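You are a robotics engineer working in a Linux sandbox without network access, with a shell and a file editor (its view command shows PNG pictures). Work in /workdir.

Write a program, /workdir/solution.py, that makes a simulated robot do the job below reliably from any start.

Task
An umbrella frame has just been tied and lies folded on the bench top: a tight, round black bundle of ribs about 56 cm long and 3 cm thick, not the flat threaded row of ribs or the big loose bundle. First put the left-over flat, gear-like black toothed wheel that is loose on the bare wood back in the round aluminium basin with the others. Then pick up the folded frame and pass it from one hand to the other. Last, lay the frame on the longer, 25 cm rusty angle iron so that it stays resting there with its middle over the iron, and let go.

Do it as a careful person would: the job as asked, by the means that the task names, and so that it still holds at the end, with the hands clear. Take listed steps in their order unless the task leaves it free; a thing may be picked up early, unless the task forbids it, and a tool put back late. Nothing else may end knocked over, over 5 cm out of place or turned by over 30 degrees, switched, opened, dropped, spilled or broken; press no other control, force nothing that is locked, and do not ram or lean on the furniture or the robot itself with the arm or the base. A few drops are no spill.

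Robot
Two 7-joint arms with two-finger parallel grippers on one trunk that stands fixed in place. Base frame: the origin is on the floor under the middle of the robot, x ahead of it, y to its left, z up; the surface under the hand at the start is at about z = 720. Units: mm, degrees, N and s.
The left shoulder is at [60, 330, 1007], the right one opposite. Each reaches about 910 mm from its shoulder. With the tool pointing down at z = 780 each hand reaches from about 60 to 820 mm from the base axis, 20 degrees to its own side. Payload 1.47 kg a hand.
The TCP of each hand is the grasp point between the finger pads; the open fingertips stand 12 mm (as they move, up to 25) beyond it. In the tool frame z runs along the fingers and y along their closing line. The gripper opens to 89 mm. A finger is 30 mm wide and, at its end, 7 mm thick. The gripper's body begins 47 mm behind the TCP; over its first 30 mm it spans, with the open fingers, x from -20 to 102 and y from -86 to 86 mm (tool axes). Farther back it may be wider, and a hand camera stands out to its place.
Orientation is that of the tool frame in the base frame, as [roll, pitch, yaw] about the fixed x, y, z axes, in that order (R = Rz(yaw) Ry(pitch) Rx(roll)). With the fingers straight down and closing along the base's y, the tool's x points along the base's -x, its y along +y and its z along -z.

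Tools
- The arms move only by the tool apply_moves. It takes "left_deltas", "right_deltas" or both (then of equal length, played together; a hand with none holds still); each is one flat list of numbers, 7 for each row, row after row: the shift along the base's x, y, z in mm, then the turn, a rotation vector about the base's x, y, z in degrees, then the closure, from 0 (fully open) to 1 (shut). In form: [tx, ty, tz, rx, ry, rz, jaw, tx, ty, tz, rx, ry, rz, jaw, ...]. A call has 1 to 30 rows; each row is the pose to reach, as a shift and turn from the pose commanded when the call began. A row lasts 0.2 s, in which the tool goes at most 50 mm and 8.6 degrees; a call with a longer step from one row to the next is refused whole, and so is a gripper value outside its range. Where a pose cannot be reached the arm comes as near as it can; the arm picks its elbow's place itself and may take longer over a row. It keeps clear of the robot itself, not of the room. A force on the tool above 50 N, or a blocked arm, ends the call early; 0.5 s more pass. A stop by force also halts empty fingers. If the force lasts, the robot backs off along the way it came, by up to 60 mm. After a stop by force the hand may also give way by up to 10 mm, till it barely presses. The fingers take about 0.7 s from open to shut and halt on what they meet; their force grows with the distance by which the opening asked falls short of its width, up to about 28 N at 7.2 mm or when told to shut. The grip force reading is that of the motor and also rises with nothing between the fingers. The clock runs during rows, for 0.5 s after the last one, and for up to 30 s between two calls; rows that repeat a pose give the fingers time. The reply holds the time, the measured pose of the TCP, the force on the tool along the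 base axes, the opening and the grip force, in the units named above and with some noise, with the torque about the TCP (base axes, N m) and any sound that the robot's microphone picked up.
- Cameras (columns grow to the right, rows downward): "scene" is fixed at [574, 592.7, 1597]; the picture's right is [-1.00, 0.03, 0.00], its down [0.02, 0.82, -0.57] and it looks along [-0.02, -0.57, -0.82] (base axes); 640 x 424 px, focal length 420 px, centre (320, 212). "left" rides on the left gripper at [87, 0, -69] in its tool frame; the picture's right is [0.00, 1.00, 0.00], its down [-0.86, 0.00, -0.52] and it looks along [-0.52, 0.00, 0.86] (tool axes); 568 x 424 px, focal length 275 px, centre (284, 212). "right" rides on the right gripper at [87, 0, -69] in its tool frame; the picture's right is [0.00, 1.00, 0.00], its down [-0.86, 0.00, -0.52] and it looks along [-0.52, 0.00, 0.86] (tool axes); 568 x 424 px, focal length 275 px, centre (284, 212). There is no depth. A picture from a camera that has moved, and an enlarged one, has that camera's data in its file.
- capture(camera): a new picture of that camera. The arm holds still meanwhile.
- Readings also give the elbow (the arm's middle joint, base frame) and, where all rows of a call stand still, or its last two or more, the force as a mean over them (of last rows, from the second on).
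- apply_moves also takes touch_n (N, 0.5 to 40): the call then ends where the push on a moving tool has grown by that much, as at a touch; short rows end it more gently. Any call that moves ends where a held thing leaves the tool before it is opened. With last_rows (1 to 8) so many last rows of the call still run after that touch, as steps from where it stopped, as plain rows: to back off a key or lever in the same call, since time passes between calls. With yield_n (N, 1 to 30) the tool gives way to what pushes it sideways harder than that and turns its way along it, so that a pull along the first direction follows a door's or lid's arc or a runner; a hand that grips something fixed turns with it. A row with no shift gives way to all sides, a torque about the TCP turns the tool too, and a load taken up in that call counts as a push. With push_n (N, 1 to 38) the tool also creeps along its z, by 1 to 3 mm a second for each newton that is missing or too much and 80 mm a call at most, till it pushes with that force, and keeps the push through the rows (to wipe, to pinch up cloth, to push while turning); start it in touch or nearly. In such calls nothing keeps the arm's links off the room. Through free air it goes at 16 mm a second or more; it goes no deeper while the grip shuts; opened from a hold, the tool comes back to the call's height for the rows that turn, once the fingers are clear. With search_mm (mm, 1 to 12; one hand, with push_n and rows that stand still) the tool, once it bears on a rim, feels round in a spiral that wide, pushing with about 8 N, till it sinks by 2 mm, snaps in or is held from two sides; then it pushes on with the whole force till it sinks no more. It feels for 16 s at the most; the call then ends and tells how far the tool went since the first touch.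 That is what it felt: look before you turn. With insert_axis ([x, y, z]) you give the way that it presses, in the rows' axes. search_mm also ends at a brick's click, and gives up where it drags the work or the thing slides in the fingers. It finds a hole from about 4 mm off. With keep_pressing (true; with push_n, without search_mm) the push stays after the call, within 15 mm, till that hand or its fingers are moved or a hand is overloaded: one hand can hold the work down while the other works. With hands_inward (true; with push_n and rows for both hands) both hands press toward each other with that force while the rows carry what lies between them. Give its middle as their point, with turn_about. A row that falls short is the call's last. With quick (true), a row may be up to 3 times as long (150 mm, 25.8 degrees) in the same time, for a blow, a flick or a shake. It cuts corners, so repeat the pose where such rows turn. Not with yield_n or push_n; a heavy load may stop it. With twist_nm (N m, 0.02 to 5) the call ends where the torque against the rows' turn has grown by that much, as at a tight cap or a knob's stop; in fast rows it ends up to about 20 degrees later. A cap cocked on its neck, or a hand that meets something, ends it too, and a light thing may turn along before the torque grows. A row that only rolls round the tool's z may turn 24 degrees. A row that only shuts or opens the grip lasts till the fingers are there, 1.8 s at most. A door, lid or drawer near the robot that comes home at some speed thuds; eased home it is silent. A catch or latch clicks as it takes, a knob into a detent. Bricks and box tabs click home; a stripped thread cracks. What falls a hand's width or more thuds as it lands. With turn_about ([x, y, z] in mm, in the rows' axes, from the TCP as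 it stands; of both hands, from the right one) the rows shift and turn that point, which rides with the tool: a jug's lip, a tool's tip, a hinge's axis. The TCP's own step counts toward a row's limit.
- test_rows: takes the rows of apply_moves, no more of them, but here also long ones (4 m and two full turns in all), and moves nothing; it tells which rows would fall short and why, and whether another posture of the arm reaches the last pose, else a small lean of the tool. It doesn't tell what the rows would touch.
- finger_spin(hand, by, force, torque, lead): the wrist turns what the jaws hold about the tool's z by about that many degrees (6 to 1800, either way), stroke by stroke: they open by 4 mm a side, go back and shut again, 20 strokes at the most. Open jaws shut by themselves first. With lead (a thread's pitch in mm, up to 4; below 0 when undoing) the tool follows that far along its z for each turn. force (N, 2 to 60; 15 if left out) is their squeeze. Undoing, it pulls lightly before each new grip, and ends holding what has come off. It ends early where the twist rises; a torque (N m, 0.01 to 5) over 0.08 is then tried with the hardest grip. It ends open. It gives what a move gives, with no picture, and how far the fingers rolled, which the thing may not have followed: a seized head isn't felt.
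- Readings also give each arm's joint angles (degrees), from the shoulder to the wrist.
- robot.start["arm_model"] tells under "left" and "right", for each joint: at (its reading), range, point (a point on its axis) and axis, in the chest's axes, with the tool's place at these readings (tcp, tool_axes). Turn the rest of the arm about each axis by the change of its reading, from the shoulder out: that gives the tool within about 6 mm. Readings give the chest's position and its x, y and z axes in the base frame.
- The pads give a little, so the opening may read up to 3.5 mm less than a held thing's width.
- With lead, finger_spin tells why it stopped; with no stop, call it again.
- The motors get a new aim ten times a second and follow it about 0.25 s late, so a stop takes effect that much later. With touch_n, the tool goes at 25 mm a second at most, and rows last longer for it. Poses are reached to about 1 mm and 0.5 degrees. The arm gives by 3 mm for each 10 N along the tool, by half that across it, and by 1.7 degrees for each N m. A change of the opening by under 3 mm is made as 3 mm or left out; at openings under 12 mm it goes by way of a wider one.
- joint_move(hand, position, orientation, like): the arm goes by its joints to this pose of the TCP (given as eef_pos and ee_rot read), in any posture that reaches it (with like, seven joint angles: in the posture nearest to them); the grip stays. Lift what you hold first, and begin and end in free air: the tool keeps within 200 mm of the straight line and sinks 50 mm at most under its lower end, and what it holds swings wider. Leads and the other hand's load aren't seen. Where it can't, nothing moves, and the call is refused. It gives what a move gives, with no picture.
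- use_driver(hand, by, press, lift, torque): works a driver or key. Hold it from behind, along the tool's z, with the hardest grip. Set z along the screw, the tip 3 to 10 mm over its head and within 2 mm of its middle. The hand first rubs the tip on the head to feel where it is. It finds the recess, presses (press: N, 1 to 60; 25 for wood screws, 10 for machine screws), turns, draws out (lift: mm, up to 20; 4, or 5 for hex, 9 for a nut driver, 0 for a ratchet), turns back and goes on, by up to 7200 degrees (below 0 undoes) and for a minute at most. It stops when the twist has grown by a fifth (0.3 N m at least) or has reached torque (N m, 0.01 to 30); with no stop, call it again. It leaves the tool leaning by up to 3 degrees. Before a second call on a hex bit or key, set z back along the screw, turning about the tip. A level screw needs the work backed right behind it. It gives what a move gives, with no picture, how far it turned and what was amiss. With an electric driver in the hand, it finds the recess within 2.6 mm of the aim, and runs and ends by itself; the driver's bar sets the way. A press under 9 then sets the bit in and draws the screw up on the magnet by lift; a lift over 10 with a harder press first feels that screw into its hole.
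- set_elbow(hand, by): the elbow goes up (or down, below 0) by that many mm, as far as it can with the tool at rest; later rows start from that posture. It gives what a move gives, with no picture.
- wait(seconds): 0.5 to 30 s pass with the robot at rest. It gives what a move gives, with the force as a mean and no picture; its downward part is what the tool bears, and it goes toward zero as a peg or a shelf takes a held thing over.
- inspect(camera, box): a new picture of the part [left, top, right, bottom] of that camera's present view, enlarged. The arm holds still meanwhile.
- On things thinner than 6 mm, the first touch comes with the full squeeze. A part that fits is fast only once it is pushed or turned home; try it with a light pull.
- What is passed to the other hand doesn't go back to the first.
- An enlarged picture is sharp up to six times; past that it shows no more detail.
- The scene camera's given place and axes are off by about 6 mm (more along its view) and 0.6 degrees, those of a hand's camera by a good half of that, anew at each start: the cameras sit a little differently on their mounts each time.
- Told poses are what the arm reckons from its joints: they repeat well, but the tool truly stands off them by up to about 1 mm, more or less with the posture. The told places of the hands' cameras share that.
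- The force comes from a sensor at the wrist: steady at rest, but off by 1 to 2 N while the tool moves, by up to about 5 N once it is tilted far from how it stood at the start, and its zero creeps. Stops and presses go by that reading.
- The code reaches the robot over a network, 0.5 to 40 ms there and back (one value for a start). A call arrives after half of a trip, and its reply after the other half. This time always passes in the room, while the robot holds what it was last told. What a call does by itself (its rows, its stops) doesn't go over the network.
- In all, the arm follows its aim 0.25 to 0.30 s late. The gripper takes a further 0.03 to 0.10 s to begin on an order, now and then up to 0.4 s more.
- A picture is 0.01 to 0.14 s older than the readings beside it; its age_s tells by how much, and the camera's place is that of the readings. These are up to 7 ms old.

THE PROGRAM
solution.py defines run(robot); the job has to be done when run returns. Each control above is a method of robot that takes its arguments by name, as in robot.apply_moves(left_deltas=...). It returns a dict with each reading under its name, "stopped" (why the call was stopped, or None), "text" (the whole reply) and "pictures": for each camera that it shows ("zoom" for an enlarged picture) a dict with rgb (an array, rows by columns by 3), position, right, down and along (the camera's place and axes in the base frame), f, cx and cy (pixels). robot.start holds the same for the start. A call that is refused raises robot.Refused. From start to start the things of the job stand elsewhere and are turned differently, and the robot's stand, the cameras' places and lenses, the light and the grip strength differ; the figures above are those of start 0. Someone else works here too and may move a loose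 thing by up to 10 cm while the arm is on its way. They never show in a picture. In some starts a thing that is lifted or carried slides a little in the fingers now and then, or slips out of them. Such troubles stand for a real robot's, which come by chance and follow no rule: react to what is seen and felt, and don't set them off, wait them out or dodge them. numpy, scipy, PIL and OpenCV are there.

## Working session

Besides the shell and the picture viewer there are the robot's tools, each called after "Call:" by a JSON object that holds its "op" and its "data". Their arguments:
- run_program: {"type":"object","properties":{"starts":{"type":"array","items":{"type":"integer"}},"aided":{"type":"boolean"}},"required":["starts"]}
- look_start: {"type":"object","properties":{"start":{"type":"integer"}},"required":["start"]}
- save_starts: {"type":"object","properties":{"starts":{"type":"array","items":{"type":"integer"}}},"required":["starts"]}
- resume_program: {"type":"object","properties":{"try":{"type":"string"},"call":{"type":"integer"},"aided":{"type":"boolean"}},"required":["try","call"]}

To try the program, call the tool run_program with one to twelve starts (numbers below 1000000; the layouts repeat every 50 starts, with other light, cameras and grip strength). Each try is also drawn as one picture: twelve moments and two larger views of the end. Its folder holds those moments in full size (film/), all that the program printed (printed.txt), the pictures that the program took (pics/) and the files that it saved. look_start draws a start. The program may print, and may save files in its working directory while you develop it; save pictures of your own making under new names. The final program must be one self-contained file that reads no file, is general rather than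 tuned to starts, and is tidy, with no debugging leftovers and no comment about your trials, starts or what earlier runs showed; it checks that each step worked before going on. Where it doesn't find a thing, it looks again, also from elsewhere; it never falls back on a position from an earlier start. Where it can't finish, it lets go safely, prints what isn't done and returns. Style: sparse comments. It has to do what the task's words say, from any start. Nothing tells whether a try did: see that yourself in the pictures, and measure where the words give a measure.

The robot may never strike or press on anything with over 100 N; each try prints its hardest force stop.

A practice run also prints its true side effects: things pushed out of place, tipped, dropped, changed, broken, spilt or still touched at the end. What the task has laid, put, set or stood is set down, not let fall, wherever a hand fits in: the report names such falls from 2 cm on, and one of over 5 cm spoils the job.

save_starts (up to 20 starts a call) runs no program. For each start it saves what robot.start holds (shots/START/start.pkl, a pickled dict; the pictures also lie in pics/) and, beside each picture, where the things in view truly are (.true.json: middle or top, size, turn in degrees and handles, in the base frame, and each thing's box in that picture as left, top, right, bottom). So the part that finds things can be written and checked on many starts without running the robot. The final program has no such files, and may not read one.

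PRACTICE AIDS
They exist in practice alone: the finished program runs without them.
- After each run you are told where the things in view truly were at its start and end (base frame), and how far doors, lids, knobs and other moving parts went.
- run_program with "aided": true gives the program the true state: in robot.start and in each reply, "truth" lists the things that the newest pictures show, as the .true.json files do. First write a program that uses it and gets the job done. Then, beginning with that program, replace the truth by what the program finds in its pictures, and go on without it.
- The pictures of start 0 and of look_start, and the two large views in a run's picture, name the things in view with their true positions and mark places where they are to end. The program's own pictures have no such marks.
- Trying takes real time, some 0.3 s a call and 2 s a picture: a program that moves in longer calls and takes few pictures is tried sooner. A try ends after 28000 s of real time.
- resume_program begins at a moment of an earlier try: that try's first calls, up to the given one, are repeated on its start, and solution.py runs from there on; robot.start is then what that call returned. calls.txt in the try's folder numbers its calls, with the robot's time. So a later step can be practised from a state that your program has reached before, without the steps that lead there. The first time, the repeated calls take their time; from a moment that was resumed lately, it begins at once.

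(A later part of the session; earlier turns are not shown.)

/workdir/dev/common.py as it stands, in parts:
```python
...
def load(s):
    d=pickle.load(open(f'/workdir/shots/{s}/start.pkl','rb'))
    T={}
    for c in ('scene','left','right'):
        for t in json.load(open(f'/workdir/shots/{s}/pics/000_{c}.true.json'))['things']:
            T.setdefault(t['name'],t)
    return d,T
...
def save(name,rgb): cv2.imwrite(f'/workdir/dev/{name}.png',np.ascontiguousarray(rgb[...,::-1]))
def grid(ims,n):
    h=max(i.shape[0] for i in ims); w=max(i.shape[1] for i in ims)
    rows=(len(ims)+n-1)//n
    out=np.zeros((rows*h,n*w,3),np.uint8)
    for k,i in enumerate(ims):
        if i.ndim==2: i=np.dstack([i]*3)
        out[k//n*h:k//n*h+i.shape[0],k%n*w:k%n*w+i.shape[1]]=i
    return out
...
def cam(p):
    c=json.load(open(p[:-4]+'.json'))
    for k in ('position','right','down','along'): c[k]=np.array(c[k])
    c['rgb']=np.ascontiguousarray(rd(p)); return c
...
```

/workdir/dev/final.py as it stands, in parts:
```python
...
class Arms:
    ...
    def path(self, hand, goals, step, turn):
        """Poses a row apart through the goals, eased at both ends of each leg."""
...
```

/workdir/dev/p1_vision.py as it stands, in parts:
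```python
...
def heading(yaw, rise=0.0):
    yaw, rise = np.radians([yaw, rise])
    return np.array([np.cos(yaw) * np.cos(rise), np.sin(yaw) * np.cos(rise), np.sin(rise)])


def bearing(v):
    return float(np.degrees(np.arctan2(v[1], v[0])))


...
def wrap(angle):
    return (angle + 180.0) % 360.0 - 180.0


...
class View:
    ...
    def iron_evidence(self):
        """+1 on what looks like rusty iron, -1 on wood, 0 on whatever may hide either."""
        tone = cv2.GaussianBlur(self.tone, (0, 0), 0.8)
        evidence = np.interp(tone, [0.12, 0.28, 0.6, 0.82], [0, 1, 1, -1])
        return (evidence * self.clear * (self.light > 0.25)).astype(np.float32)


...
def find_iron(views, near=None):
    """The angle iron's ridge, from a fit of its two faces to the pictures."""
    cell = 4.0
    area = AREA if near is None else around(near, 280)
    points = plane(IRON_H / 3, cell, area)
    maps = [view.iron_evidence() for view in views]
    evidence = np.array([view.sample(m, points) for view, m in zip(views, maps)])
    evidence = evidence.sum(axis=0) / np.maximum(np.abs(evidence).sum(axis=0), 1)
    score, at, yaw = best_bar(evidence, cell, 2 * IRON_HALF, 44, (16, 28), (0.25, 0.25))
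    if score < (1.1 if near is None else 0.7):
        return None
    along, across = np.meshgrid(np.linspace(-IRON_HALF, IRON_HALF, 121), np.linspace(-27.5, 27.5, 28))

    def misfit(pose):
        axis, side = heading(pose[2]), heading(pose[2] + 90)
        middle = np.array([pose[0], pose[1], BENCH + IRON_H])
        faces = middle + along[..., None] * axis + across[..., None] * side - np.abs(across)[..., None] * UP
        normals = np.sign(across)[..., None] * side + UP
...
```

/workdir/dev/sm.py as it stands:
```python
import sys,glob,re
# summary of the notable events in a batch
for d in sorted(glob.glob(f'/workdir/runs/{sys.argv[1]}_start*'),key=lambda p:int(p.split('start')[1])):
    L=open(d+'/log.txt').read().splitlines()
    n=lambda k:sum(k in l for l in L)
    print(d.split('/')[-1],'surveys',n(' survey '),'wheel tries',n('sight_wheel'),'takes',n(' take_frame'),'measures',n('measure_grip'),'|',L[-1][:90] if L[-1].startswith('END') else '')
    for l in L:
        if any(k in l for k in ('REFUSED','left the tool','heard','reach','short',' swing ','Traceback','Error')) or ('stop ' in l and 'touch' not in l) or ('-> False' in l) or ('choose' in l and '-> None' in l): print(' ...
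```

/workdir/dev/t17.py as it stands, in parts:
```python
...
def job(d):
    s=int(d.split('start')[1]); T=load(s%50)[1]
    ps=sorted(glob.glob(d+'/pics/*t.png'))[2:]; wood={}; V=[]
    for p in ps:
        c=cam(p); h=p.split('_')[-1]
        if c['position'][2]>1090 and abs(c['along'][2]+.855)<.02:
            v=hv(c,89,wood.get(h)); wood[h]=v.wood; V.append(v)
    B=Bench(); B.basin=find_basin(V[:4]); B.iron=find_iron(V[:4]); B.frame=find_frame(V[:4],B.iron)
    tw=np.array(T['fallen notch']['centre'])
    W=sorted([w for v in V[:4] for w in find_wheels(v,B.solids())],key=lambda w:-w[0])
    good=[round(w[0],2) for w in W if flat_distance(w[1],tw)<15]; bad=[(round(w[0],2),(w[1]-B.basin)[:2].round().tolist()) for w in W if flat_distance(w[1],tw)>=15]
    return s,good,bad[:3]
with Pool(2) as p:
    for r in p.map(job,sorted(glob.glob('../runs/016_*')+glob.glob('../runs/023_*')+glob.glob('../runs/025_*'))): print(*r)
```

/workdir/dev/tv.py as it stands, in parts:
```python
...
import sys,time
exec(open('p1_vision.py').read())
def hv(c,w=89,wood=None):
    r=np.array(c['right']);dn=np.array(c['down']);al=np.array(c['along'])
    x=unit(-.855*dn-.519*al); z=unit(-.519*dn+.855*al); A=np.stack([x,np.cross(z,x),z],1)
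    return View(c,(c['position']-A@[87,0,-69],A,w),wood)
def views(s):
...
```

Call:
{"op": "run_program", "data": {"starts": [27,28,29,70,73,64], "aided": true}}

```text
start 27: the program ran to its end; ended at 130 s after 75 calls; force stops 0; side effects: none; picture: runs/026_start27/film.png
truly, at the start (base frame, mm): fallen notch middle [644.0, -149.0, 726.0], turned 113.0 degrees; aluminium basin middle [550.0, 198.0, 750.0], turned -90.0 degrees; folded umbrella frame middle [390.0, -220.0, 733.0], turned -90.0 degrees; angle iron rest middle [607.0, -363.0, 734.0], turned -72.0 degrees; threaded umbrella rib middle [287.0, 122.0, 722.0], turned 95.0 degrees; threaded umbrella rib middle [282.0, 121.0, 722.0], turned 95.0 degrees; threaded umbrella rib middle [277.0, 121.0, 722.0], turned 95.0 degrees; threaded umbrella rib middle [272.0, 121.0, 722.0], turned 95.0 degrees; threaded umbrella rib middle [268.0, 120.0, 722.0], turned 95.0 degrees; threaded umbrella rib middle [263.0, 120.0, 722.0], turned 95.0 degrees; threaded umbrella rib middle [258.0, 119.0, 722.0], turned 95.0 degrees; threaded umbrella rib middle [253.0, 119.0, 722.0], turned 95.0 degrees; yellow long-shanked nippers middle [375.0, 276.0, 725.0], turned -107.0 degrees; handle of the yellow long-shanked nippers middle [345.0, 281.0, 725.0], turned to 15.0 degrees (shut 0.0, open 15.0); stretcher middle [275.0, 265.0, 724.0], turned to -0.0 degrees (shut 0.0, open 165.0); stretcher middle [270.0, 265.0, 724.0], turned to -0.0 degrees (shut 0.0, open 165.0)
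truly, at the end (base frame, mm): fallen notch middle [444.0, 199.0, 776.0], turned 34.0 degrees; aluminium basin middle [550.0, 198.0, 750.0], turned -90.0 degrees; folded umbrella frame middle [604.0, -368.0, 761.0], turned -156.0 degrees; angle iron rest middle [607.0, -363.0, 734.0], turned -72.0 degrees; yellow long-shanked nippers middle [375.0, 276.0, 725.0], turned -107.0 degrees; handle of the yellow long-shanked nippers middle [345.0, 281.0, 725.0], turned to 15.0 degrees (shut 0.0, open 15.0); microfibre cloth middle [882.0, -332.0, 723.0], its own corners [[783.0, -229.0, 725.0], [778.0, -426.0, 723.0], [976.0, -432.0, 723.0], [981.0, -235.0, 724.0]], 100% lying open; grey-green phone middle [705.0, 435.0, 738.0], turned -79.0 degrees; threaded umbrella rib middle [287.0, 122.0, 722.0], turned 95.0 degrees
truly, parts that move: handle of the yellow long-shanked nippers turns from 0 (shut) to 15 (open) degrees: 15 at the start, 15 to 15 on the way, 15 at the end; stretcher turns from 0 (shut) to 165 (open) degrees: -0 at the start, -0 to -0 on the way, -0 at the end; stretcher turns from 0 (shut) to 165 (open) degrees: -0 at the start, -0 to -0 on the way, -0 at the end; stretcher turns from 0 (shut) to 165 (open) degrees: -0 at the start, -0 to -0 on the way, -0 at the end; stretcher turns from 0 (shut) to 165 (open) degrees: -0 at the start, -0 to -0 on the way, -0 at the end; stretcher turns from 0 (shut) to 165 (open) degrees: -0 at the start, -0 to -0 on the way, -0 at the end; stretcher turns from 0 (shut) to 165 (open) degrees: -0 at the start, -0 to -0 on the way, -0 at the end; stretcher turns from 0 (shut) to 165 (open) degrees: -0 at the start, -0 to -0 on the way, -0 at the end
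END across -4.4 along 3.8 z 761 skew 6 tilt 6 wheel r 106 z 776

start 28: the program ran to its end; ended at 168 s after 99 calls; force stops 0; side effects: none; picture: runs/026_start28/film.png
truly, at the start (base frame, mm): fallen notch middle [658.0, 42.0, 726.0], turned -39.0 degrees; aluminium basin middle [550.0, 248.0, 750.0], turned -90.0 degrees; folded umbrella frame middle [390.0, -170.0, 733.0], turned -90.0 degrees; angle iron rest middle [622.0, -192.0, 734.0], turned 149.0 degrees; yellow long-shanked nippers middle [375.0, 326.0, 725.0], turned -107.0 degrees; threaded umbrella rib middle [287.0, 172.0, 722.0], turned 95.0 degrees; threaded umbrella rib middle [282.0, 171.0, 722.0], turned 95.0 degrees; threaded umbrella rib middle [277.0, 171.0, 722.0], turned 95.0 degrees; threaded umbrella rib middle [272.0, 171.0, 722.0], turned 95.0 degrees; threaded umbrella rib middle [268.0, 170.0, 722.0], turned 95.0 degrees; handle of the yellow long-shanked nippers middle [345.0, 331.0, 725.0], turned to 15.0 degrees (shut 0.0, open 15.0); threaded umbrella rib middle [263.0, 170.0, 722.0], turned 95.0 degrees; threaded umbrella rib middle [258.0, 169.0, 722.0], turned 95.0 degrees; threaded umbrella rib middle [253.0, 169.0, 722.0], turned 95.0 degrees; stretcher middle [275.0, 315.0, 724.0], turned to -0.0 degrees (shut 0.0, open 165.0); stretcher middle [270.0, 315.0, 724.0], turned to -0.0 degrees (shut 0.0, open 165.0)
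truly, at the end (base frame, mm): fallen notch middle [539.0, 159.0, 775.0], turned 136.0 degrees; aluminium basin middle [550.0, 248.0, 750.0], turned -90.0 degrees; folded umbrella frame middle [617.0, -207.0, 760.0], turned -116.0 degrees; angle iron rest middle [622.0, -192.0, 734.0], turned 149.0 degrees; microfibre cloth middle [882.0, -282.0, 723.0], its own corners [[783.0, -179.0, 725.0], [778.0, -376.0, 723.0], [976.0, -382.0, 723.0], [981.0, -185.0, 724.0]], 100% lying open; threaded umbrella rib middle [287.0, 172.0, 722.0], turned 95.0 degrees
truly, parts that move: handle of the yellow long-shanked nippers turns from 0 (shut) to 15 (open) degrees: 15 at the start, 15 to 15 on the way, 15 at the end; stretcher turns from 0 (shut) to 165 (open) degrees: -0 at the start, -0 to -0 on the way, -0 at the end; stretcher turns from 0 (shut) to 165 (open) degrees: -0 at the start, -0 to -0 on the way, -0 at the end; stretcher turns from 0 (shut) to 165 (open) degrees: -0 at the start, -0 to -0 on the way, -0 at the end; stretcher turns from 0 (shut) to 165 (open) degrees: -0 at the start, -0 to -0 on the way, -0 at the end; spare end of the tie wire of the set turns from -130 (shut) to 130 (open) degrees: 0 at the start, 0 to 0 on the way, 0 at the end; spare end of the tie wire of the set turns from -130 (shut) to 130 (open) degrees: 0 at the start, 0 to 0 on the way, 0 at the end; spare end of the tie wire of the set turns from -130 (shut) to 130 (open) degrees: -0 at the start, -0 to -0 on the way, -0 at the end
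END across 15.4 along -3.4 z 760 skew 5 tilt 6 wheel r 90 z 775

start 29: the program ran to its end; ended at 201 s after 110 calls; force stops 0; side effects: none; picture: runs/026_start29/film.png
truly, at the start (base frame, mm): fallen notch middle [685.0, -12.0, 726.0], turned -147.0 degrees; aluminium basin middle [650.0, 248.0, 750.0], turned -90.0 degrees; folded umbrella frame middle [490.0, -170.0, 733.0], turned -90.0 degrees; angle iron rest middle [724.0, -217.0, 734.0], turned 102.0 degrees; threaded umbrella rib middle [387.0, 172.0, 722.0], turned 95.0 degrees; threaded umbrella rib middle [382.0, 171.0, 722.0], turned 95.0 degrees; threaded umbrella rib middle [377.0, 171.0, 722.0], turned 95.0 degrees; threaded umbrella rib middle [372.0, 171.0, 722.0], turned 95.0 degrees; threaded umbrella rib middle [368.0, 170.0, 722.0], turned 95.0 degrees; threaded umbrella rib middle [363.0, 170.0, 722.0], turned 95.0 degrees; threaded umbrella rib middle [358.0, 169.0, 722.0], turned 95.0 degrees; threaded umbrella rib middle [353.0, 169.0, 722.0], turned 95.0 degrees; stretcher middle [375.0, 315.0, 724.0], turned to -0.0 degrees (shut 0.0, open 165.0); stretcher middle [370.0, 315.0, 724.0], turned to -0.0 degrees (shut 0.0, open 165.0); stretcher middle [365.0, 315.0, 724.0], turned to -0.0 degrees (shut 0.0, open 165.0); stretcher middle [360.0, 314.0, 724.0], turned to -0.0 degrees (shut 0.0, open 165.0)
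truly, at the end (base frame, mm): fallen notch middle [639.0, 154.0, 778.0], turned -122.0 degrees; aluminium basin middle [650.0, 248.0, 750.0], turned -90.0 degrees; folded umbrella frame middle [712.0, -213.0, 760.0], turned -8.0 degrees; angle iron rest middle [724.0, -217.0, 734.0], turned 102.0 degrees; yellow long-shanked nippers middle [475.0, 326.0, 725.0], turned -107.0 degrees; threaded umbrella rib middle [387.0, 172.0, 722.0], turned 95.0 degrees; threaded umbrella rib middle [382.0, 171.0, 722.0], turned 95.0 degrees; threaded umbrella rib middle [377.0, 171.0, 722.0], turned 95.0 degrees; threaded umbrella rib middle [372.0, 171.0, 722.0], turned 95.0 degrees; threaded umbrella rib middle [368.0, 170.0, 722.0], turned 95.0 degrees; threaded umbrella rib middle [363.0, 170.0, 722.0], turned 95.0 degrees; handle of the yellow long-shanked nippers middle [445.0, 331.0, 725.0], turned to 15.0 degrees (shut 0.0, open 15.0); threaded umbrella rib middle [358.0, 169.0, 722.0], turned 95.0 degrees; threaded umbrella rib middle [353.0, 169.0, 722.0], turned 95.0 degrees; stretcher middle [375.0, 315.0, 724.0], turned to -0.0 degrees (shut 0.0, open 165.0); stretcher middle [370.0, 315.0, 724.0], turned to -0.0 degrees (shut 0.0, open 165.0)
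truly, parts that move: stretcher turns from 0 (shut) to 165 (open) degrees: -0 at the start, -0 to -0 on the way, -0 at the end; stretcher turns from 0 (shut) to 165 (open) degrees: -0 at the start, -0 to -0 on the way, -0 at the end; stretcher turns from 0 (shut) to 165 (open) degrees: -0 at the start, -0 to -0 on the way, -0 at the end; stretcher turns from 0 (shut) to 165 (open) degrees: -0 at the start, -0 to -0 on the way, -0 at the end; stretcher turns from 0 (shut) to 165 (open) degrees: -0 at the start, -0 to -0 on the way, -0 at the end; stretcher turns from 0 (shut) to 165 (open) degrees: -0 at the start, -0 to -0 on the way, -0 at the end; stretcher turns from 0 (shut) to 165 (open) degrees: -0 at the start, -0 to -0 on the way, -0 at the end; stretcher turns from 0 (shut) to 165 (open) degrees: -0 at the start, -0 to -0 on the way, -0 at the end
END across 10.9 along 6.4 z 760 skew -20 tilt 6 wheel r 95 z 778

start 70: the program ran to its end; ended at 128 s after 75 calls; force stops 0; side effects: none; picture: runs/026_start70/film.png
truly, at the start (base frame, mm): fallen notch middle [692.0, -55.0, 726.0], turned 104.0 degrees; aluminium basin middle [600.0, 298.0, 750.0], turned -90.0 degrees; folded umbrella frame middle [440.0, -120.0, 733.0], turned -90.0 degrees; angle iron rest middle [694.0, -393.0, 734.0], turned -53.0 degrees; threaded umbrella rib middle [337.0, 222.0, 722.0], turned 95.0 degrees; threaded umbrella rib middle [332.0, 221.0, 722.0], turned 95.0 degrees; threaded umbrella rib middle [327.0, 221.0, 722.0], turned 95.0 degrees; threaded umbrella rib middle [322.0, 221.0, 722.0], turned 95.0 degrees; threaded umbrella rib middle [318.0, 220.0, 722.0], turned 95.0 degrees; threaded umbrella rib middle [313.0, 220.0, 722.0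], turned 95.0 degrees; threaded umbrella rib middle [308.0, 219.0, 722.0], turned 95.0 degrees; threaded umbrella rib middle [303.0, 219.0, 722.0], turned 95.0 degrees; stretcher middle [325.0, 365.0, 724.0], turned to -0.0 degrees (shut 0.0, open 165.0); stretcher middle [320.0, 365.0, 724.0], turned to -0.0 degrees (shut 0.0, open 165.0); stretcher middle [315.0, 365.0, 724.0], turned to -0.0 degrees (shut 0.0, open 165.0); stretcher middle [310.0, 364.0, 724.0], turned to -0.0 degrees (shut 0.0, open 165.0)
truly, at the end (base frame, mm): fallen notch middle [524.0, 304.0, 780.0], turned -107.0 degrees; aluminium basin middle [600.0, 298.0, 750.0], turned -90.0 degrees; folded umbrella frame middle [693.0, -395.0, 761.0], turned -138.0 degrees; angle iron rest middle [694.0, -393.0, 734.0], turned -53.0 degrees; threaded umbrella rib middle [337.0, 222.0, 722.0], turned 95.0 degrees; threaded umbrella rib middle [332.0, 221.0, 722.0], turned 95.0 degrees; threaded umbrella rib middle [327.0, 221.0, 722.0], turned 95.0 degrees; threaded umbrella rib middle [322.0, 221.0, 722.0], turned 95.0 degrees; threaded umbrella rib middle [318.0, 220.0, 722.0], turned 95.0 degrees; threaded umbrella rib middle [313.0, 220.0, 722.0], turned 95.0 degrees; threaded umbrella rib middle [308.0, 219.0, 722.0], turned 95.0 degrees; threaded umbrella rib middle [303.0, 219.0, 722.0], turned 95.0 degrees; handle of the yellow long-shanked nippers middle [395.0, 381.0, 725.0], turned to 15.0 degrees (shut 0.0, open 15.0)
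truly, parts that move: stretcher turns from 0 (shut) to 165 (open) degrees: -0 at the start, -0 to -0 on the way, -0 at the end; stretcher turns from 0 (shut) to 165 (open) degrees: -0 at the start, -0 to -0 on the way, -0 at the end; stretcher turns from 0 (shut) to 165 (open) degrees: -0 at the start, -0 to -0 on the way, -0 at the end; stretcher turns from 0 (shut) to 165 (open) degrees: -0 at the start, -0 to -0 on the way, -0 at the end; handle of the yellow long-shanked nippers turns from 0 (shut) to 15 (open) degrees: 15 at the start, 15 to 15 on the way, 15 at the end; spare end of the tie wire of the set turns from -130 (shut) to 130 (open) degrees: 0 at the start, 0 to 0 on the way, 0 at the end; spare end of the tie wire of the set turns from -130 (shut) to 130 (open) degrees: 0 at the start, 0 to 0 on the way, 0 at the end; spare end of the tie wire of the set turns from -130 (shut) to 130 (open) degrees: 0 at the start, 0 to 0 on the way, 0 at the end
END across -2.0 along 1.0 z 761 skew 5 tilt 6 wheel r 76 z 780

start 73: the program ran to its end; ended at 334 s after 180 calls; force stops 0; side effects: none; picture: runs/026_start73/film.png
truly, at the start (base frame, mm): fallen notch middle [436.0, -188.0, 726.0], turned 1.0 degrees; aluminium basin middle [550.0, 198.0, 750.0], turned -90.0 degrees; folded umbrella frame middle [390.0, -220.0, 733.0], turned -90.0 degrees; angle iron rest middle [699.0, -386.0, 734.0], turned 90.0 degrees; threaded umbrella rib middle [287.0, 122.0, 722.0], turned 95.0 degrees; threaded umbrella rib middle [282.0, 121.0, 722.0], turned 95.0 degrees; threaded umbrella rib middle [277.0, 121.0, 722.0], turned 95.0 degrees; threaded umbrella rib middle [272.0, 121.0, 722.0], turned 95.0 degrees; threaded umbrella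 rib middle [268.0, 120.0, 722.0], turned 95.0 degrees; threaded umbrella rib middle [263.0, 120.0, 722.0], turned 95.0 degrees; threaded umbrella rib middle [258.0, 119.0, 722.0], turned 95.0 degrees; threaded umbrella rib middle [253.0, 119.0, 722.0], turned 95.0 degrees; yellow long-shanked nippers middle [375.0, 276.0, 725.0], turned -107.0 degrees; handle of the yellow long-shanked nippers middle [345.0, 281.0, 725.0], turned to 15.0 degrees (shut 0.0, open 15.0); stretcher middle [275.0, 265.0, 724.0], turned to -0.0 degrees (shut 0.0, open 165.0); stretcher middle [270.0, 265.0, 724.0], turned to -0.0 degrees (shut 0.0, open 165.0)
truly, at the end (base frame, mm): fallen notch middle [479.0, 166.0, 777.0], turned 31.0 degrees; aluminium basin middle [550.0, 198.0, 750.0], turned -90.0 degrees; folded umbrella frame middle [702.0, -386.0, 761.0], turned 20.0 degrees; angle iron rest middle [699.0, -386.0, 734.0], turned 90.0 degrees; yellow long-shanked nippers middle [375.0, 276.0, 725.0], turned -107.0 degrees; handle of the yellow long-shanked nippers middle [345.0, 281.0, 725.0], turned to 15.0 degrees (shut 0.0, open 15.0); microfibre cloth middle [882.0, -332.0, 723.0], its own corners [[783.0, -229.0, 725.0], [778.0, -426.0, 723.0], [976.0, -432.0, 723.0], [981.0, -235.0, 724.0]], 100% lying open; grey-green phone middle [705.0, 435.0, 738.0], turned -79.0 degrees; threaded umbrella rib middle [287.0, 122.0, 722.0], turned 95.0 degrees
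truly, parts that move: handle of the yellow long-shanked nippers turns from 0 (shut) to 15 (open) degrees: 15 at the start, 15 to 15 on the way, 15 at the end; stretcher turns from 0 (shut) to 165 (open) degrees: -0 at the start, -0 to -0 on the way, -0 at the end; stretcher turns from 0 (shut) to 165 (open) degrees: -0 at the start, -0 to -0 on the way, -0 at the end; spare end of the tie wire of the set turns from -130 (shut) to 130 (open) degrees: 0 at the start, 0 to 0 on the way, 0 at the end; tie wire of the set turns from -130 (shut) to 130 (open) degrees: -0 at the start, -0 to -0 on the way, -0 at the end; stretcher turns from 0 (shut) to 165 (open) degrees: -0 at the start, -0 to -0 on the way, -0 at the end; stretcher turns from 0 (shut) to 165 (open) degrees: -0 at the start, -0 to -0 on the way, -0 at the end; spare end of the tie wire of the set turns from -130 (shut) to 130 (open) degrees: 0 at the start, 0 to 0 on the way, 0 at the end
END across -3.0 along 0.0 z 761 skew 20 tilt 5 wheel r 78 z 777

start 64: the program ran to its end; ended at 176 s after 100 calls; force stops 0; side effects: none; picture: runs/026_start64/film.png
truly, at the start (base frame, mm): fallen notch middle [784.0, -40.0, 726.0], turned 144.0 degrees; aluminium basin middle [650.0, 198.0, 750.0], turned -90.0 degrees; folded umbrella frame middle [490.0, -220.0, 733.0], turned -90.0 degrees; angle iron rest middle [660.0, -165.0, 734.0], turned -24.0 degrees; threaded umbrella rib middle [372.0, 121.0, 722.0], turned 95.0 degrees; threaded umbrella rib middle [377.0, 121.0, 722.0], turned 95.0 degrees; threaded umbrella rib middle [368.0, 120.0, 722.0], turned 95.0 degrees; threaded umbrella rib middle [382.0, 121.0, 722.0], turned 95.0 degrees; threaded umbrella rib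 middle [363.0, 120.0, 722.0], turned 95.0 degrees; threaded umbrella rib middle [387.0, 122.0, 722.0], turned 95.0 degrees; threaded umbrella rib middle [358.0, 119.0, 722.0], turned 95.0 degrees; threaded umbrella rib middle [353.0, 119.0, 722.0], turned 95.0 degrees; stretcher middle [360.0, 264.0, 724.0], turned to -0.0 degrees (shut 0.0, open 165.0); stretcher middle [365.0, 265.0, 724.0], turned to -0.0 degrees (shut 0.0, open 165.0); stretcher middle [355.0, 264.0, 724.0], turned to -0.0 degrees (shut 0.0, open 165.0); stretcher middle [370.0, 265.0, 724.0], turned to -0.0 degrees (shut 0.0, open 165.0)
truly, at the end (base frame, mm): fallen notch middle [662.0, 105.0, 779.0], turned 143.0 degrees; aluminium basin middle [650.0, 198.0, 750.0], turned -90.0 degrees; folded umbrella frame middle [656.0, -174.0, 760.0], turned -118.0 degrees; angle iron rest middle [660.0, -165.0, 734.0], turned -24.0 degrees; yellow long-shanked nippers middle [475.0, 276.0, 725.0], turned -107.0 degrees; handle of the yellow long-shanked nippers middle [445.0, 281.0, 725.0], turned to 15.0 degrees (shut 0.0, open 15.0); threaded umbrella rib middle [387.0, 122.0, 722.0], turned 95.0 degrees; threaded umbrella rib middle [382.0, 121.0, 722.0], turned 95.0 degrees; threaded umbrella rib middle [377.0, 121.0, 722.0], turned 95.0 degrees; threaded umbrella rib middle [372.0, 121.0, 722.0], turned 95.0 degrees; threaded umbrella rib middle [368.0, 120.0, 722.0], turned 95.0 degrees; threaded umbrella rib middle [363.0, 120.0, 722.0], turned 95.0 degrees; threaded umbrella rib middle [358.0, 119.0, 722.0], turned 95.0 degrees; threaded umbrella rib middle [353.0, 119.0, 722.0], turned 95.0 degrees; clear rivet box middle [474.0, 414.0, 732.0], turned -98.0 degrees
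truly, parts that move: stretcher turns from 0 (shut) to 165 (open) degrees: -0 at the start, -0 to -0 on the way, -0 at the end; stretcher turns from 0 (shut) to 165 (open) degrees: -0 at the start, -0 to -0 on the way, -0 at the end; stretcher turns from 0 (shut) to 165 (open) degrees: -0 at the start, -0 to -0 on the way, -0 at the end; stretcher turns from 0 (shut) to 165 (open) degrees: -0 at the start, -0 to -0 on the way, -0 at the end; stretcher turns from 0 (shut) to 165 (open) degrees: -0 at the start, -0 to -0 on the way, -0 at the end; stretcher turns from 0 (shut) to 165 (open) degrees: -0 at the start, -0 to -0 on the way, -0 at the end; stretcher turns from 0 (shut) to 165 (open) degrees: -0 at the start, -0 to -0 on the way, -0 at the end; handle of the yellow long-shanked nippers turns from 0 (shut) to 15 (open) degrees: 15 at the start, 15 to 15 on the way, 15 at the end
END across -9.8 along 0.0 z 760 skew -4 tilt 6 wheel r 94 z 779
```

```bash
cd /workdir/dev; python3 sm.py 026 | cut -c1-170; echo; for s in 73 27; do echo == $s; sed -n '/pass_frame/,$p' ../runs/026_start$s/log.txt | grep -v -E "set_fingers|hover" | sed -e 's/wheel None basin [^f]*//' | cut -c1-250 | head -48; done
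```

```text
026_start27 surveys 3 wheel tries 1 takes 1 measures 3 | END across -4.4 along 3.8 z 761 skew 6 tilt 6 wheel r 106 z 776
026_start28 surveys 4 wheel tries 1 takes 2 measures 3 | END across 15.4 along -3.4 z 760 skew 5 tilt 6 wheel r 90 z 775
      #58 apply_moves heard thud, thud
      #59 t95 carry (right Rod([ 628.  -180.8  795.1] y63.8 e-5.8) 0) -> False (([ -0.,  -5.,  15., 145.,  -0.,  40., 109.]), 0.0)
      #63 t100 release (right) -> False [-118.8 -489.5  891.7]
026_start29 surveys 4 wheel tries 1 takes 2 measures 5 | END across 10.9 along 6.4 z 760 skew -20 tilt 6 wheel r 95 z 778
      #59 t107 carry (right Rod([ 714.2 -221.4  795.1] y31.2 e5.8) 0) -> False (([  6.,   9.,  -2., 138.,   1.,  32., 152.]), 0.0)
      #63 t112 release (right) -> False [-162.  -547.4  848.1]
      #72 t131 frame_rests () -> False (Rod([ 545.6 -260.5  747.6] y31.0 e3.1) Rod([ 722.1 -217.1  748. ] y101.4 e0.0) ((546.00 -261.00 749.00) -149.00 4 (719.00 779.00))
026_start64 surveys 4 wheel tries 1 takes 2 measures 3 | END across -9.8 along 0.0 z 760 skew -4 tilt 6 wheel r 94 z 779
      #59 t102 carry (right Rod([ 653.2 -171.2  795.1] y61.2 e5.8) 0) -> False (([ -3.,   8.,   8., 136.,  -2.,  36.,  97.]), 0.0)
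      #63 t107 release (right) -> False [-154.  -487.1  861. ]
026_start70 surveys 3 wheel tries 1 takes 1 measures 3 | END across -2.0 along 1.0 z 761 skew 5 tilt 6 wheel r 76 z 780
026_start73 surveys 6 wheel tries 1 takes 4 measures 10 | END across -3.0 along 0.0 z 761 skew 20 tilt 5 wheel r 78 z 777
      #59 t96 carry (right Rod([ 689.5 -386.4  795.1] y20.3 e5.8) 0) -> False (([ -5.,   1.,   8., 141.,   0.,  38., 146.]), 0.0)
      #63 t101 release (right) -> False [ -76.6 -498.7  881.5]
      #152 t277 frame_rests () -> False (Rod([ 720.6 -373.2  761.3] y7.4 e-4.9) Rod([ 697.6 -383.5  748. ] y90.1 e0.0) ((717.00 -374.00 760.00) 8.00 5 (724.00 795.00)))

== 73
#53 t85 pass_frame (left) -> True 
#54 t85 choose (right fn) -> (0.72 Pose([ 621.7 -411.4  754.1] [ 180.    6. -160.]) (0 20 -1) 1 0) 
#54 t85 choose (left) -> (-0.05 Pose([ 550.  -50. 1080.] [180.  20. 113.])) 
   INJECTED right {'n': 1, 'k': 1, 'done': True, 'part': 0.7523057241531557} 22 30 [467.7, -305.7, 830.5] [179.8, 0.4, -143.2]
#59 t96 carry (right Rod([ 689.5 -386.4  795.1] y20.3 e5.8) 0) -> False (([ -5.,   1.,   8., 141.,   0.,  38., 146.]), 0.0)
#59 t96 lay_frame (right) -> None 
#63 t101 release (right) -> False [ -76.6 -498.7  881.5]
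#72 t120 survey (fn) -> True (frame Rod([ 525.6 -264.2  735.1] y36.2 e-0.0) iron Rod([ 697.8 -383.5  748. ] y90.2 e0.0) front 208.00)
#72 t120 frame_rests () -> None (Rod([ 525.6 -264.2  735.1] y36.2 e-0.0) Rod([ 697.8 -383.5  748. ] y90.2 e0.0) ((525.00 -265.00 733.00) -144.00 0 (720.00 746.00)))
#72 t120 choose (right) -> (0.00 Pose([ 582.1 -222.8  746.9] [180.   0.  36.])) 
#72 t120 choose (left) -> (-0.16 Pose([ 400.   50. 1080.] [180.  20. 112.])) 
#80 t141 take_frame (right False) -> True (Rod([ 518.4 -266.7  734.2] y36.3 e-0.1) Rod([-77.2  -0.   11.8] y180.0 e-0.4) ((525.00 -265.00 733.00) -144.00 0 (720.00 746.00)))
#81 t141 choose (right fn) -> (1.11 Pose([ 758.  -355.1  780.1] [180.  -6.  25.]) (0 25 -1) -1 0) 
#81 t141 choose (left) -> (0.51 Pose([ 550.    0. 1080.] [180.  20. 110.])) 
#83 t147 carry (right Rod([ 689.7 -387.3  795.1] y-154.8 e-5.8) 0) -> True (([ -1.,  52.,  -2.,  67.,   5.,  57., -30.]), 25.9)
#85 t147 measure_grip (right view) -> Rod([ 688.9 -387.   794.8] y-155.0 e-5.5) (Rod([-77.2  -0.   13. ] y-180.0 e-0.2) ((697.00 -384.00 796.00) -155.00 5 (757.00 835.00)))
#86 t147 choose (right fn) -> (1.06 Pose([ 781.4 -256.   780.9] [172.  -6.  50.]) (0 5 -1) -1 8) 
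#86 t147 choose (left) -> (0.23 Pose([ 600.   50. 1080.] [180.  20. 110.])) 
#88 t152 carry (right Rod([ 734.7 -315.3  795.1] y-129.6 e-5.8) 8) -> True (([  6.,  55.,   1.,  63.,  -2.,  53., -42.]), 25.9)
#90 t152 measure_grip (right view) -> Rod([ 736.4 -313.7  793.1] y-129.7 e-5.2) (Rod([-75.7  -0.   14.3] y-180.0 e-0.9) ((740.00 -309.00 795.00) -130.00 10 (753.00 838.00)))
#91 t152 choose (right fn) -> (0.23 Pose([ 764.4 -239.9  783.1] [180.  -7.   9.]) (0 5 -1) -1 0) 
#91 t152 choose (left) -> (-0.51 Pose([ 600.   50. 1080.] [180.  20. 107.])) 
#94 t162 carry (right Rod([ 691.8 -251.3  795.1] y-171.1 e-5.8) 0) -> True (([ 9., 52., -3., 64.,  3., 58., -3.]), 25.9)
#96 t162 measure_grip (right view) -> Rod([ 689.4 -252.4  805.7] y-171.0 e-7.4) (Rod([-78.1  -0.   16.2] y-180.0 e0.8) ((698.00 -251.00 807.00) -171.00 7 (758.00 857.00)))
#97 t162 choose (right fn) -> (1.20 Pose([ 774.9 -349.   783. ] [180.  -5.  10.]) (0 15 -1) -1 0) 
#97 t162 choose (left) -> (0.16 Pose([ 600.    0. 1080.] [180.  20. 105.])) 
#99 t166 carry (right Rod([ 699.6 -361.8  795.1] y-170.3 e-5.8) 0) -> True (([  0.,  56.,  -3.,  56.,   4.,  63., -12.]), 25.9)
#101 t166 measure_grip (right view) -> Rod([ 698.5 -361.3  806.6] y-170.7 e-5.3) (Rod([-79.   -0.   16.5] y-180.0 e0.4) ((708.00 -360.00 808.00) -171.00 6 (768.00 849.00)))
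#102 t166 choose (right fn) -> (0.09 Pose([ 713.6 -368.7  768.1] [-180.    6. -123.]) (0 5 -1) 1 0) 
#102 t166 choose (left) -> (-0.19 Pose([ 600.    0. 1080.] [180.  20. 118.])) 
#105 t180 carry (right Rod([ 756.9 -301.1  795.1] y57.3 e5.8) 0) -> True (([  8.,  42., -18.,  79.,  20.,  59., 106.]), 25.9)
#107 t180 measure_grip (right view) -> Rod([ 756.1 -300.1  831.4] y57.7 e3.4) (Rod([-78.9   0.   21.9] y180.0 e2.7) ((751.00 -309.00 833.00) 58.00 3 (803.00 863.00)))
#107 t180 lay_frame (right) -> None 
#108 t186 carry (right Rod([ 520. -230.  795.] y90.0 e0.0)) -> True (([ 20.,   9., -19., 128.,   8.,  44.,  86.]), 25.9)
   #110 stop touch [600.0, -0.2, 1080.1] [520.2, -309.6, 748.1] 88.8 25.9
#114 t203 release (right) -> True [ -23.2 -504.7  799.6]
#123 t220 survey (fn) -> True (frame Rod([ 518.3 -236.   732.5] y89.8 e0.0) iron Rod([ 697.9 -383.2  748. ] y90.3 e0.0) front 208.00)
#123 t220 frame_rests () -> None (Rod([ 518.3 -236.   732.5] y89.8 e0.0) Rod([ 697.9 -383.2  748. ] y90.3 e0.0) ((520.00 -239.00 733.00) 90.00 0 (720.00 746.00)))
#123 t220 choose (right) -> (0.00 Pose([ 518.5 -166.   746.9] [180.  -0.  90.])) 
#123 t220 choose (left) -> (2.52 Pose([ 350.  100. 1080.] [180.  20. 117.])) 
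#131 t239 take_frame (right False) -> True (Rod([ 517.6 -246.9  732. ] y89.5 e0.0) Rod([-80.8  -0.   15.1] y-180.0 e0.1) ((520.00 -239.00 733.00) 90.00 0 (720.00 746.00)))
#132 t239 choose (right fn) -> (0.37 Pose([ 767.6 -376.8  783. ] [180.  -6.   5.]) (0 5 -1) -1 0) 
#132 t239 choose (left) -> (-0.08 Pose([ 550.  -50. 1080.] [180.  20. 113.])) 
#135 t252 carry (right Rod([ 689.  -384.   795.1] y-174.7 e-5.8) 0) -> True (([  3.,  52., -12.,  61.,  12.,  62., -15.]), 25.9)
#137 t252 measure_grip (right view) -> Rod([ 688.2 -383.9  821.7] y-174.8 e-5.8) (Rod([-81.4   0.   14. ] y-180.0 e-0.1) ((696.00 -383.00 823.00) 5.00 6 (780.00 865.00)))
   #139 stop touch [549.5, -49.4, 1080.5] [784.9, -364.5, 783.1] 88.8 25.9
#140 t256 measure_grip (right view) -> Rod([ 706.6 -375.1  760.4] y-172.3 e-6.2) (Rod([-80.8   0.   15.1] y180.0 e0.8) ((714.00 -374.00 763.00) 8.00 6 (723.00 802.00)))
#142 t260 lay_frame (right) -> None 
== 27
#53 t90 pass_frame (left) -> True 
#54 t90 choose (right fn) -> (0.09 Pose([ 533.3 -398.1  754.6] [ 180.    6. -157.]) (0 5 -1) 1 0) 
#54 t90 choose (left) -> (-0.45 Pose([ 550.  -50. 1080.] [180.  20.  99.])) 
#58 t101 carry (right Rod([ 601.9 -368.2  795.1] y23.5 e5.8) 0) -> True (([-12.,  12.,   3., 130.,   4.,  33., 144.]), 25.7)
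#60 t101 measure_grip (right view) -> Rod([ 602.  -368.2  827. ] y23.4 e6.6) (Rod([-75.   -0.    0.6] y-180.0 e-1.0) ((599.00 -369.00 824.00) -157.00 7 (779.00 869.00)))
   #62 stop touch [550.3, -49.7, 1080.2] [537.7, -396.7, 758.2] 88.8 25.7
#63 t106 measure_grip (right view) -> Rod([ 605.7 -367.   762.6] y23.6 e6.5) (Rod([-74.3   0.    2.1] y-180.0 e-1.5) ((604.00 -368.00 761.00) -156.00 6 (719.00 802.00)))
#65 t109 lay_frame (right) -> None 
#75 t130 survey (fn) -> True (frame Rod([ 609.6 -370.5  760.1] y23.1 e5.6) iron Rod([ 610.9 -365.3  748. ] y108.5 e0.0) front 212.00)
#75 t130 frame_rests () -> True (Rod([ 609.6 -370.5  760.1] y23.1 e5.6) Rod([ 610.9 -365.3  748. ] y108.5 e0.0) ((604.00 -368.00 761.00) -156.00 6 (719.00 802.00)))
END across -4.4 along 3.8 z 761 skew 6 tilt 6 wheel r 106 z 776
```

```bash
cd /workdir/dev; ls ../runs/026_start73/pics | grep png | tr '\n' ' '; cat > t18.py <<'E'
from tv import *
np.set_printoptions(precision=2,suppress=True,linewidth=200)
d='../runs/026_start73/pics/'
ps=sorted(glob.glob(d+'*t.png'))[2:]; wood={h:hv(cam([p for p in ps if h in p][0])).wood for h in ('left','right')}
print(wood)
ims=[]
sel=[p for p in ps if 90<int(os.path.basename(p)[:3])<112][:4]
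sel=[p for p in ps if cam(p)['position'][2]<950 and 'right' in p][-8:]
k=[ps.index(p) for p in sel]; print([os.path.basename(p) for p in sel])
for i in (k[0]-1,k[0],k[1]-1,k[1]):
    p=ps[i]; h='left' if 'left' in p else 'right'; c=cam(p); v=hv(c,89 if h=='left' else 26,wood[h]); e=v.iron_evidence()
    ims+=[cv2.resize(c['rgb'],(400,300)),cv2.resize((np.dstack([e.clip(0,1),0*e,(-e).clip(0,1)])*255).astype(np.uint8),(400,300))]
save('g0',grid(ims,4))
E
python3 t18.py
```

```text
000_left.png 000_right.png 000_scene.png 003_left.png 004_right.png 008_left.png 009_right.png 014_left.png 023_left.png 025_left.png 037_left.png 038_right.png 042_left.png 043_right.png 049_left.png 050_right.png 057_right.png 084_left.png 085_right.png 088_left.png 089_right.png 094_right.png 095_left.png 104_left.png 105_right.png 109_left.png 110_right.png 116_left.png 117_right.png 121_left.png 122_right.png 128_left.png 129_right.png 143_left.png 144_right.png 147_left.png 148_right.png 153_right.png 154_left.png 163_left.png 164_right.png 168_left.png 176_left.png 177_right.png 180_left.png 181_right.png 186_right.png 187_left.png 195_left.png 196_right.png 199_left.png 207_left.png 208_right.png 211_left.png 212_right.png {'left': (0.6656149625778198, 0.30059152841567993, 142.00042724609375), 'right': (0.528152346611023, 0.21729743480682373, 144.73178100585938)}
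['110_right.png', '117_right.png', '122_right.png', '129_right.png', '153_right.png', '164_right.png', '186_right.png', '196_right.png']
```

View /workdir/dev/g0.png

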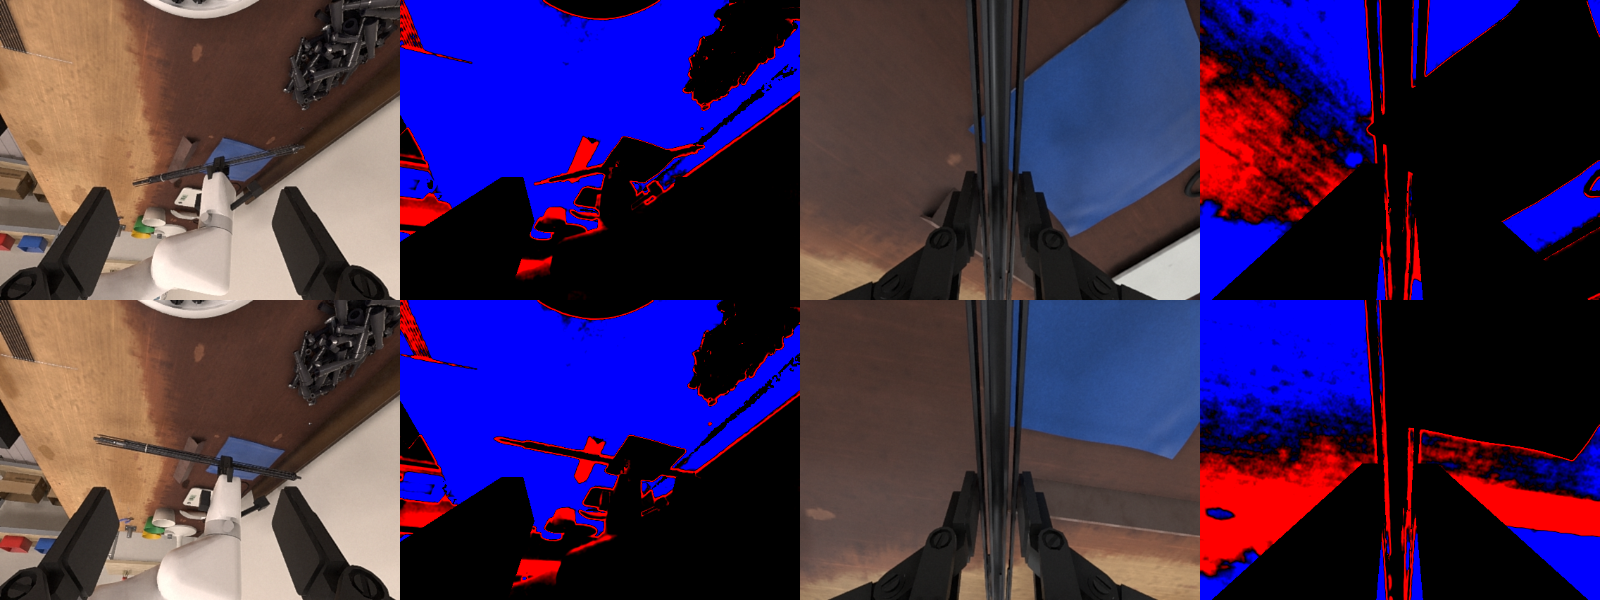

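```bash
cd /workdir/dev; cat > t19.py <<'E'
from tv import *
from multiprocessing import Pool
import re
np.set_printoptions(precision=1,suppress=True,linewidth=200)
def job(d):
    s=int(d.split('start')[1]); T=load(s%50)[1]['angle iron rest']
    ps=sorted(glob.glob(d+'/pics/*t.png'))[2:]; wood={h:hv(cam([p for p in ps if h in p][0])).wood for h in ('left','right')}
    out=[]
    for a,b in zip(ps,ps[1:]):
        if 'left' in a and 'right' in b and int(os.path.basename(b)[:3])==int(os.path.basename(a)[:3])+1:
            ca,cb=cam(a),cam(b)
            if ca['position'][2]>1050 and cb['position'][2]<950:
                V=[hv(ca,89,wood['left']),hv(cb,26,wood['right'])]; r=[]
                for vs in (V[:1],V):
                    i=find_iron(vs,np.array(T['centre']))
                    r.append(None if i is None else '%.0f %.0f %.1f s%.2f'%((i.middle-T['centre'])@heading(T['yaw']+90),(i.middle-T['centre'])@heading(T['yaw']),wrap(2*(bearing(i.axis)-T['yaw']))/2,find_iron.score))
                out.append(r)
    return s,out
src=open('p1_vision.py').read().replace("    if score < (1.1","    find_iron.score=score\n    if score < (1.1"); exec(src)
with Pool(2) as p:
    for r in p.map(job,sorted(glob.glob('../runs/016_*')+glob.glob('../runs/023_*')+glob.glob('../runs/02[56]_*'))): print(*r)
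E
python3 t19.py | tr -d "'"
```

```text
1 [[9 8 0.6 s1.34, -4 5 -0.0 s1.34], [9 8 0.5 s1.34, 9 8 0.5 s1.34]]
10 [[-6 4 0.1 s1.25, -5 2 -0.4 s1.43]]
22 [[4 -2 0.5 s1.30, -3 -3 -0.4 s1.39]]
3 [[-4 -10 1.0 s1.09, 3 -3 0.1 s1.21], [-6 -1 -0.4 s1.18, 4 -0 -0.0 s1.30], [-5 -4 0.1 s1.11, 3 -4 -0.1 s1.26]]
5 [[11 3 1.1 s1.30, -3 -4 0.3 s1.34]]
6 [[3 0 -0.3 s1.38, 0 -1 -0.1 s1.36]]
7 [[2 1 -1.0 s1.28, 4 7 -0.4 s1.29], [3 1 -0.9 s1.19, -2 -6 0.1 s1.36], [3 1 -1.0 s1.16, -3 -2 0.0 s1.24]]
8 [[-4 -5 0.1 s1.35, 5 -5 -0.7 s1.42], [-4 -4 0.3 s1.35, -3 -2 0.6 s1.34]]
11 []
12 []
14 [[-7 1 0.5 s1.33, 1 -0 -0.1 s1.47]]
15 [[6 -4 0.8 s1.25, -0 -3 1.2 s1.36]]
16 [[-4 -81 -0.2 s1.36, 3 -89 -0.2 s1.42]]
17 [[1 -9 -1.6 s1.27, -4 -3 0.3 s1.34]]
18 [[-1 -7 -0.6 s1.23, -8 -2 0.1 s1.30]]
58 [[1 1 -0.3 s1.36, -1 1 0.1 s1.31]]
11 [[-2 1 -0.6 s1.36, 1 -4 -1.1 s1.36]]
12 [[3 -11 0.6 s1.29, -1 3 0.2 s1.47]]
20 [[-0 5 1.3 s1.07, -1 6 1.1 s1.19]]
21 [[5 -4 0.3 s1.12, -0 -2 0.3 s1.25]]
23 [[3 6 0.5 s1.31, -14 -3 -1.5 s1.19]]
24 [[0 -7 0.8 s1.37, -3 -2 -1.2 s1.37]]
26 [[-4 -11 1.0 s1.39, -6 -5 0.1 s1.36]]
58 [[1 1 -0.5 s1.29, -2 1 -0.4 s1.28]]
27 [[-0 1 0.2 s1.28, 6 2 0.5 s1.43]]
28 [[-5 -3 0.5 s1.23, -0 -4 1.1 s1.39]]
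29 [[-3 5 0.4 s1.29, -6 9 -0.6 s1.26], [-2 9 -0.5 s1.28, 2 4 0.2 s1.34]]
64 [[2 -3 0.6 s1.25, -0 -0 0.6 s1.40]]
70 [[-0 -1 1.9 s1.06, 5 2 0.4 s1.20]]
73 [[7 8 0.3 s1.23, -43 77 46.0 s1.05], [8 4 0.7 s1.21, -8 141 3.0 s1.11], [8 4 0.2 s1.24, -55 70 -29.1 s1.18], [8 4 0.1 s1.23, -65 90 51.9 s1.13], [8 3 0.3 s1.43, 0 -9 -0.2 s1.42], [8 5 0.3 s1.32, -16 10 2.6 s1.23], [7 9 0.1 s1.22, 0 -1 0.2 s1.41]]
```

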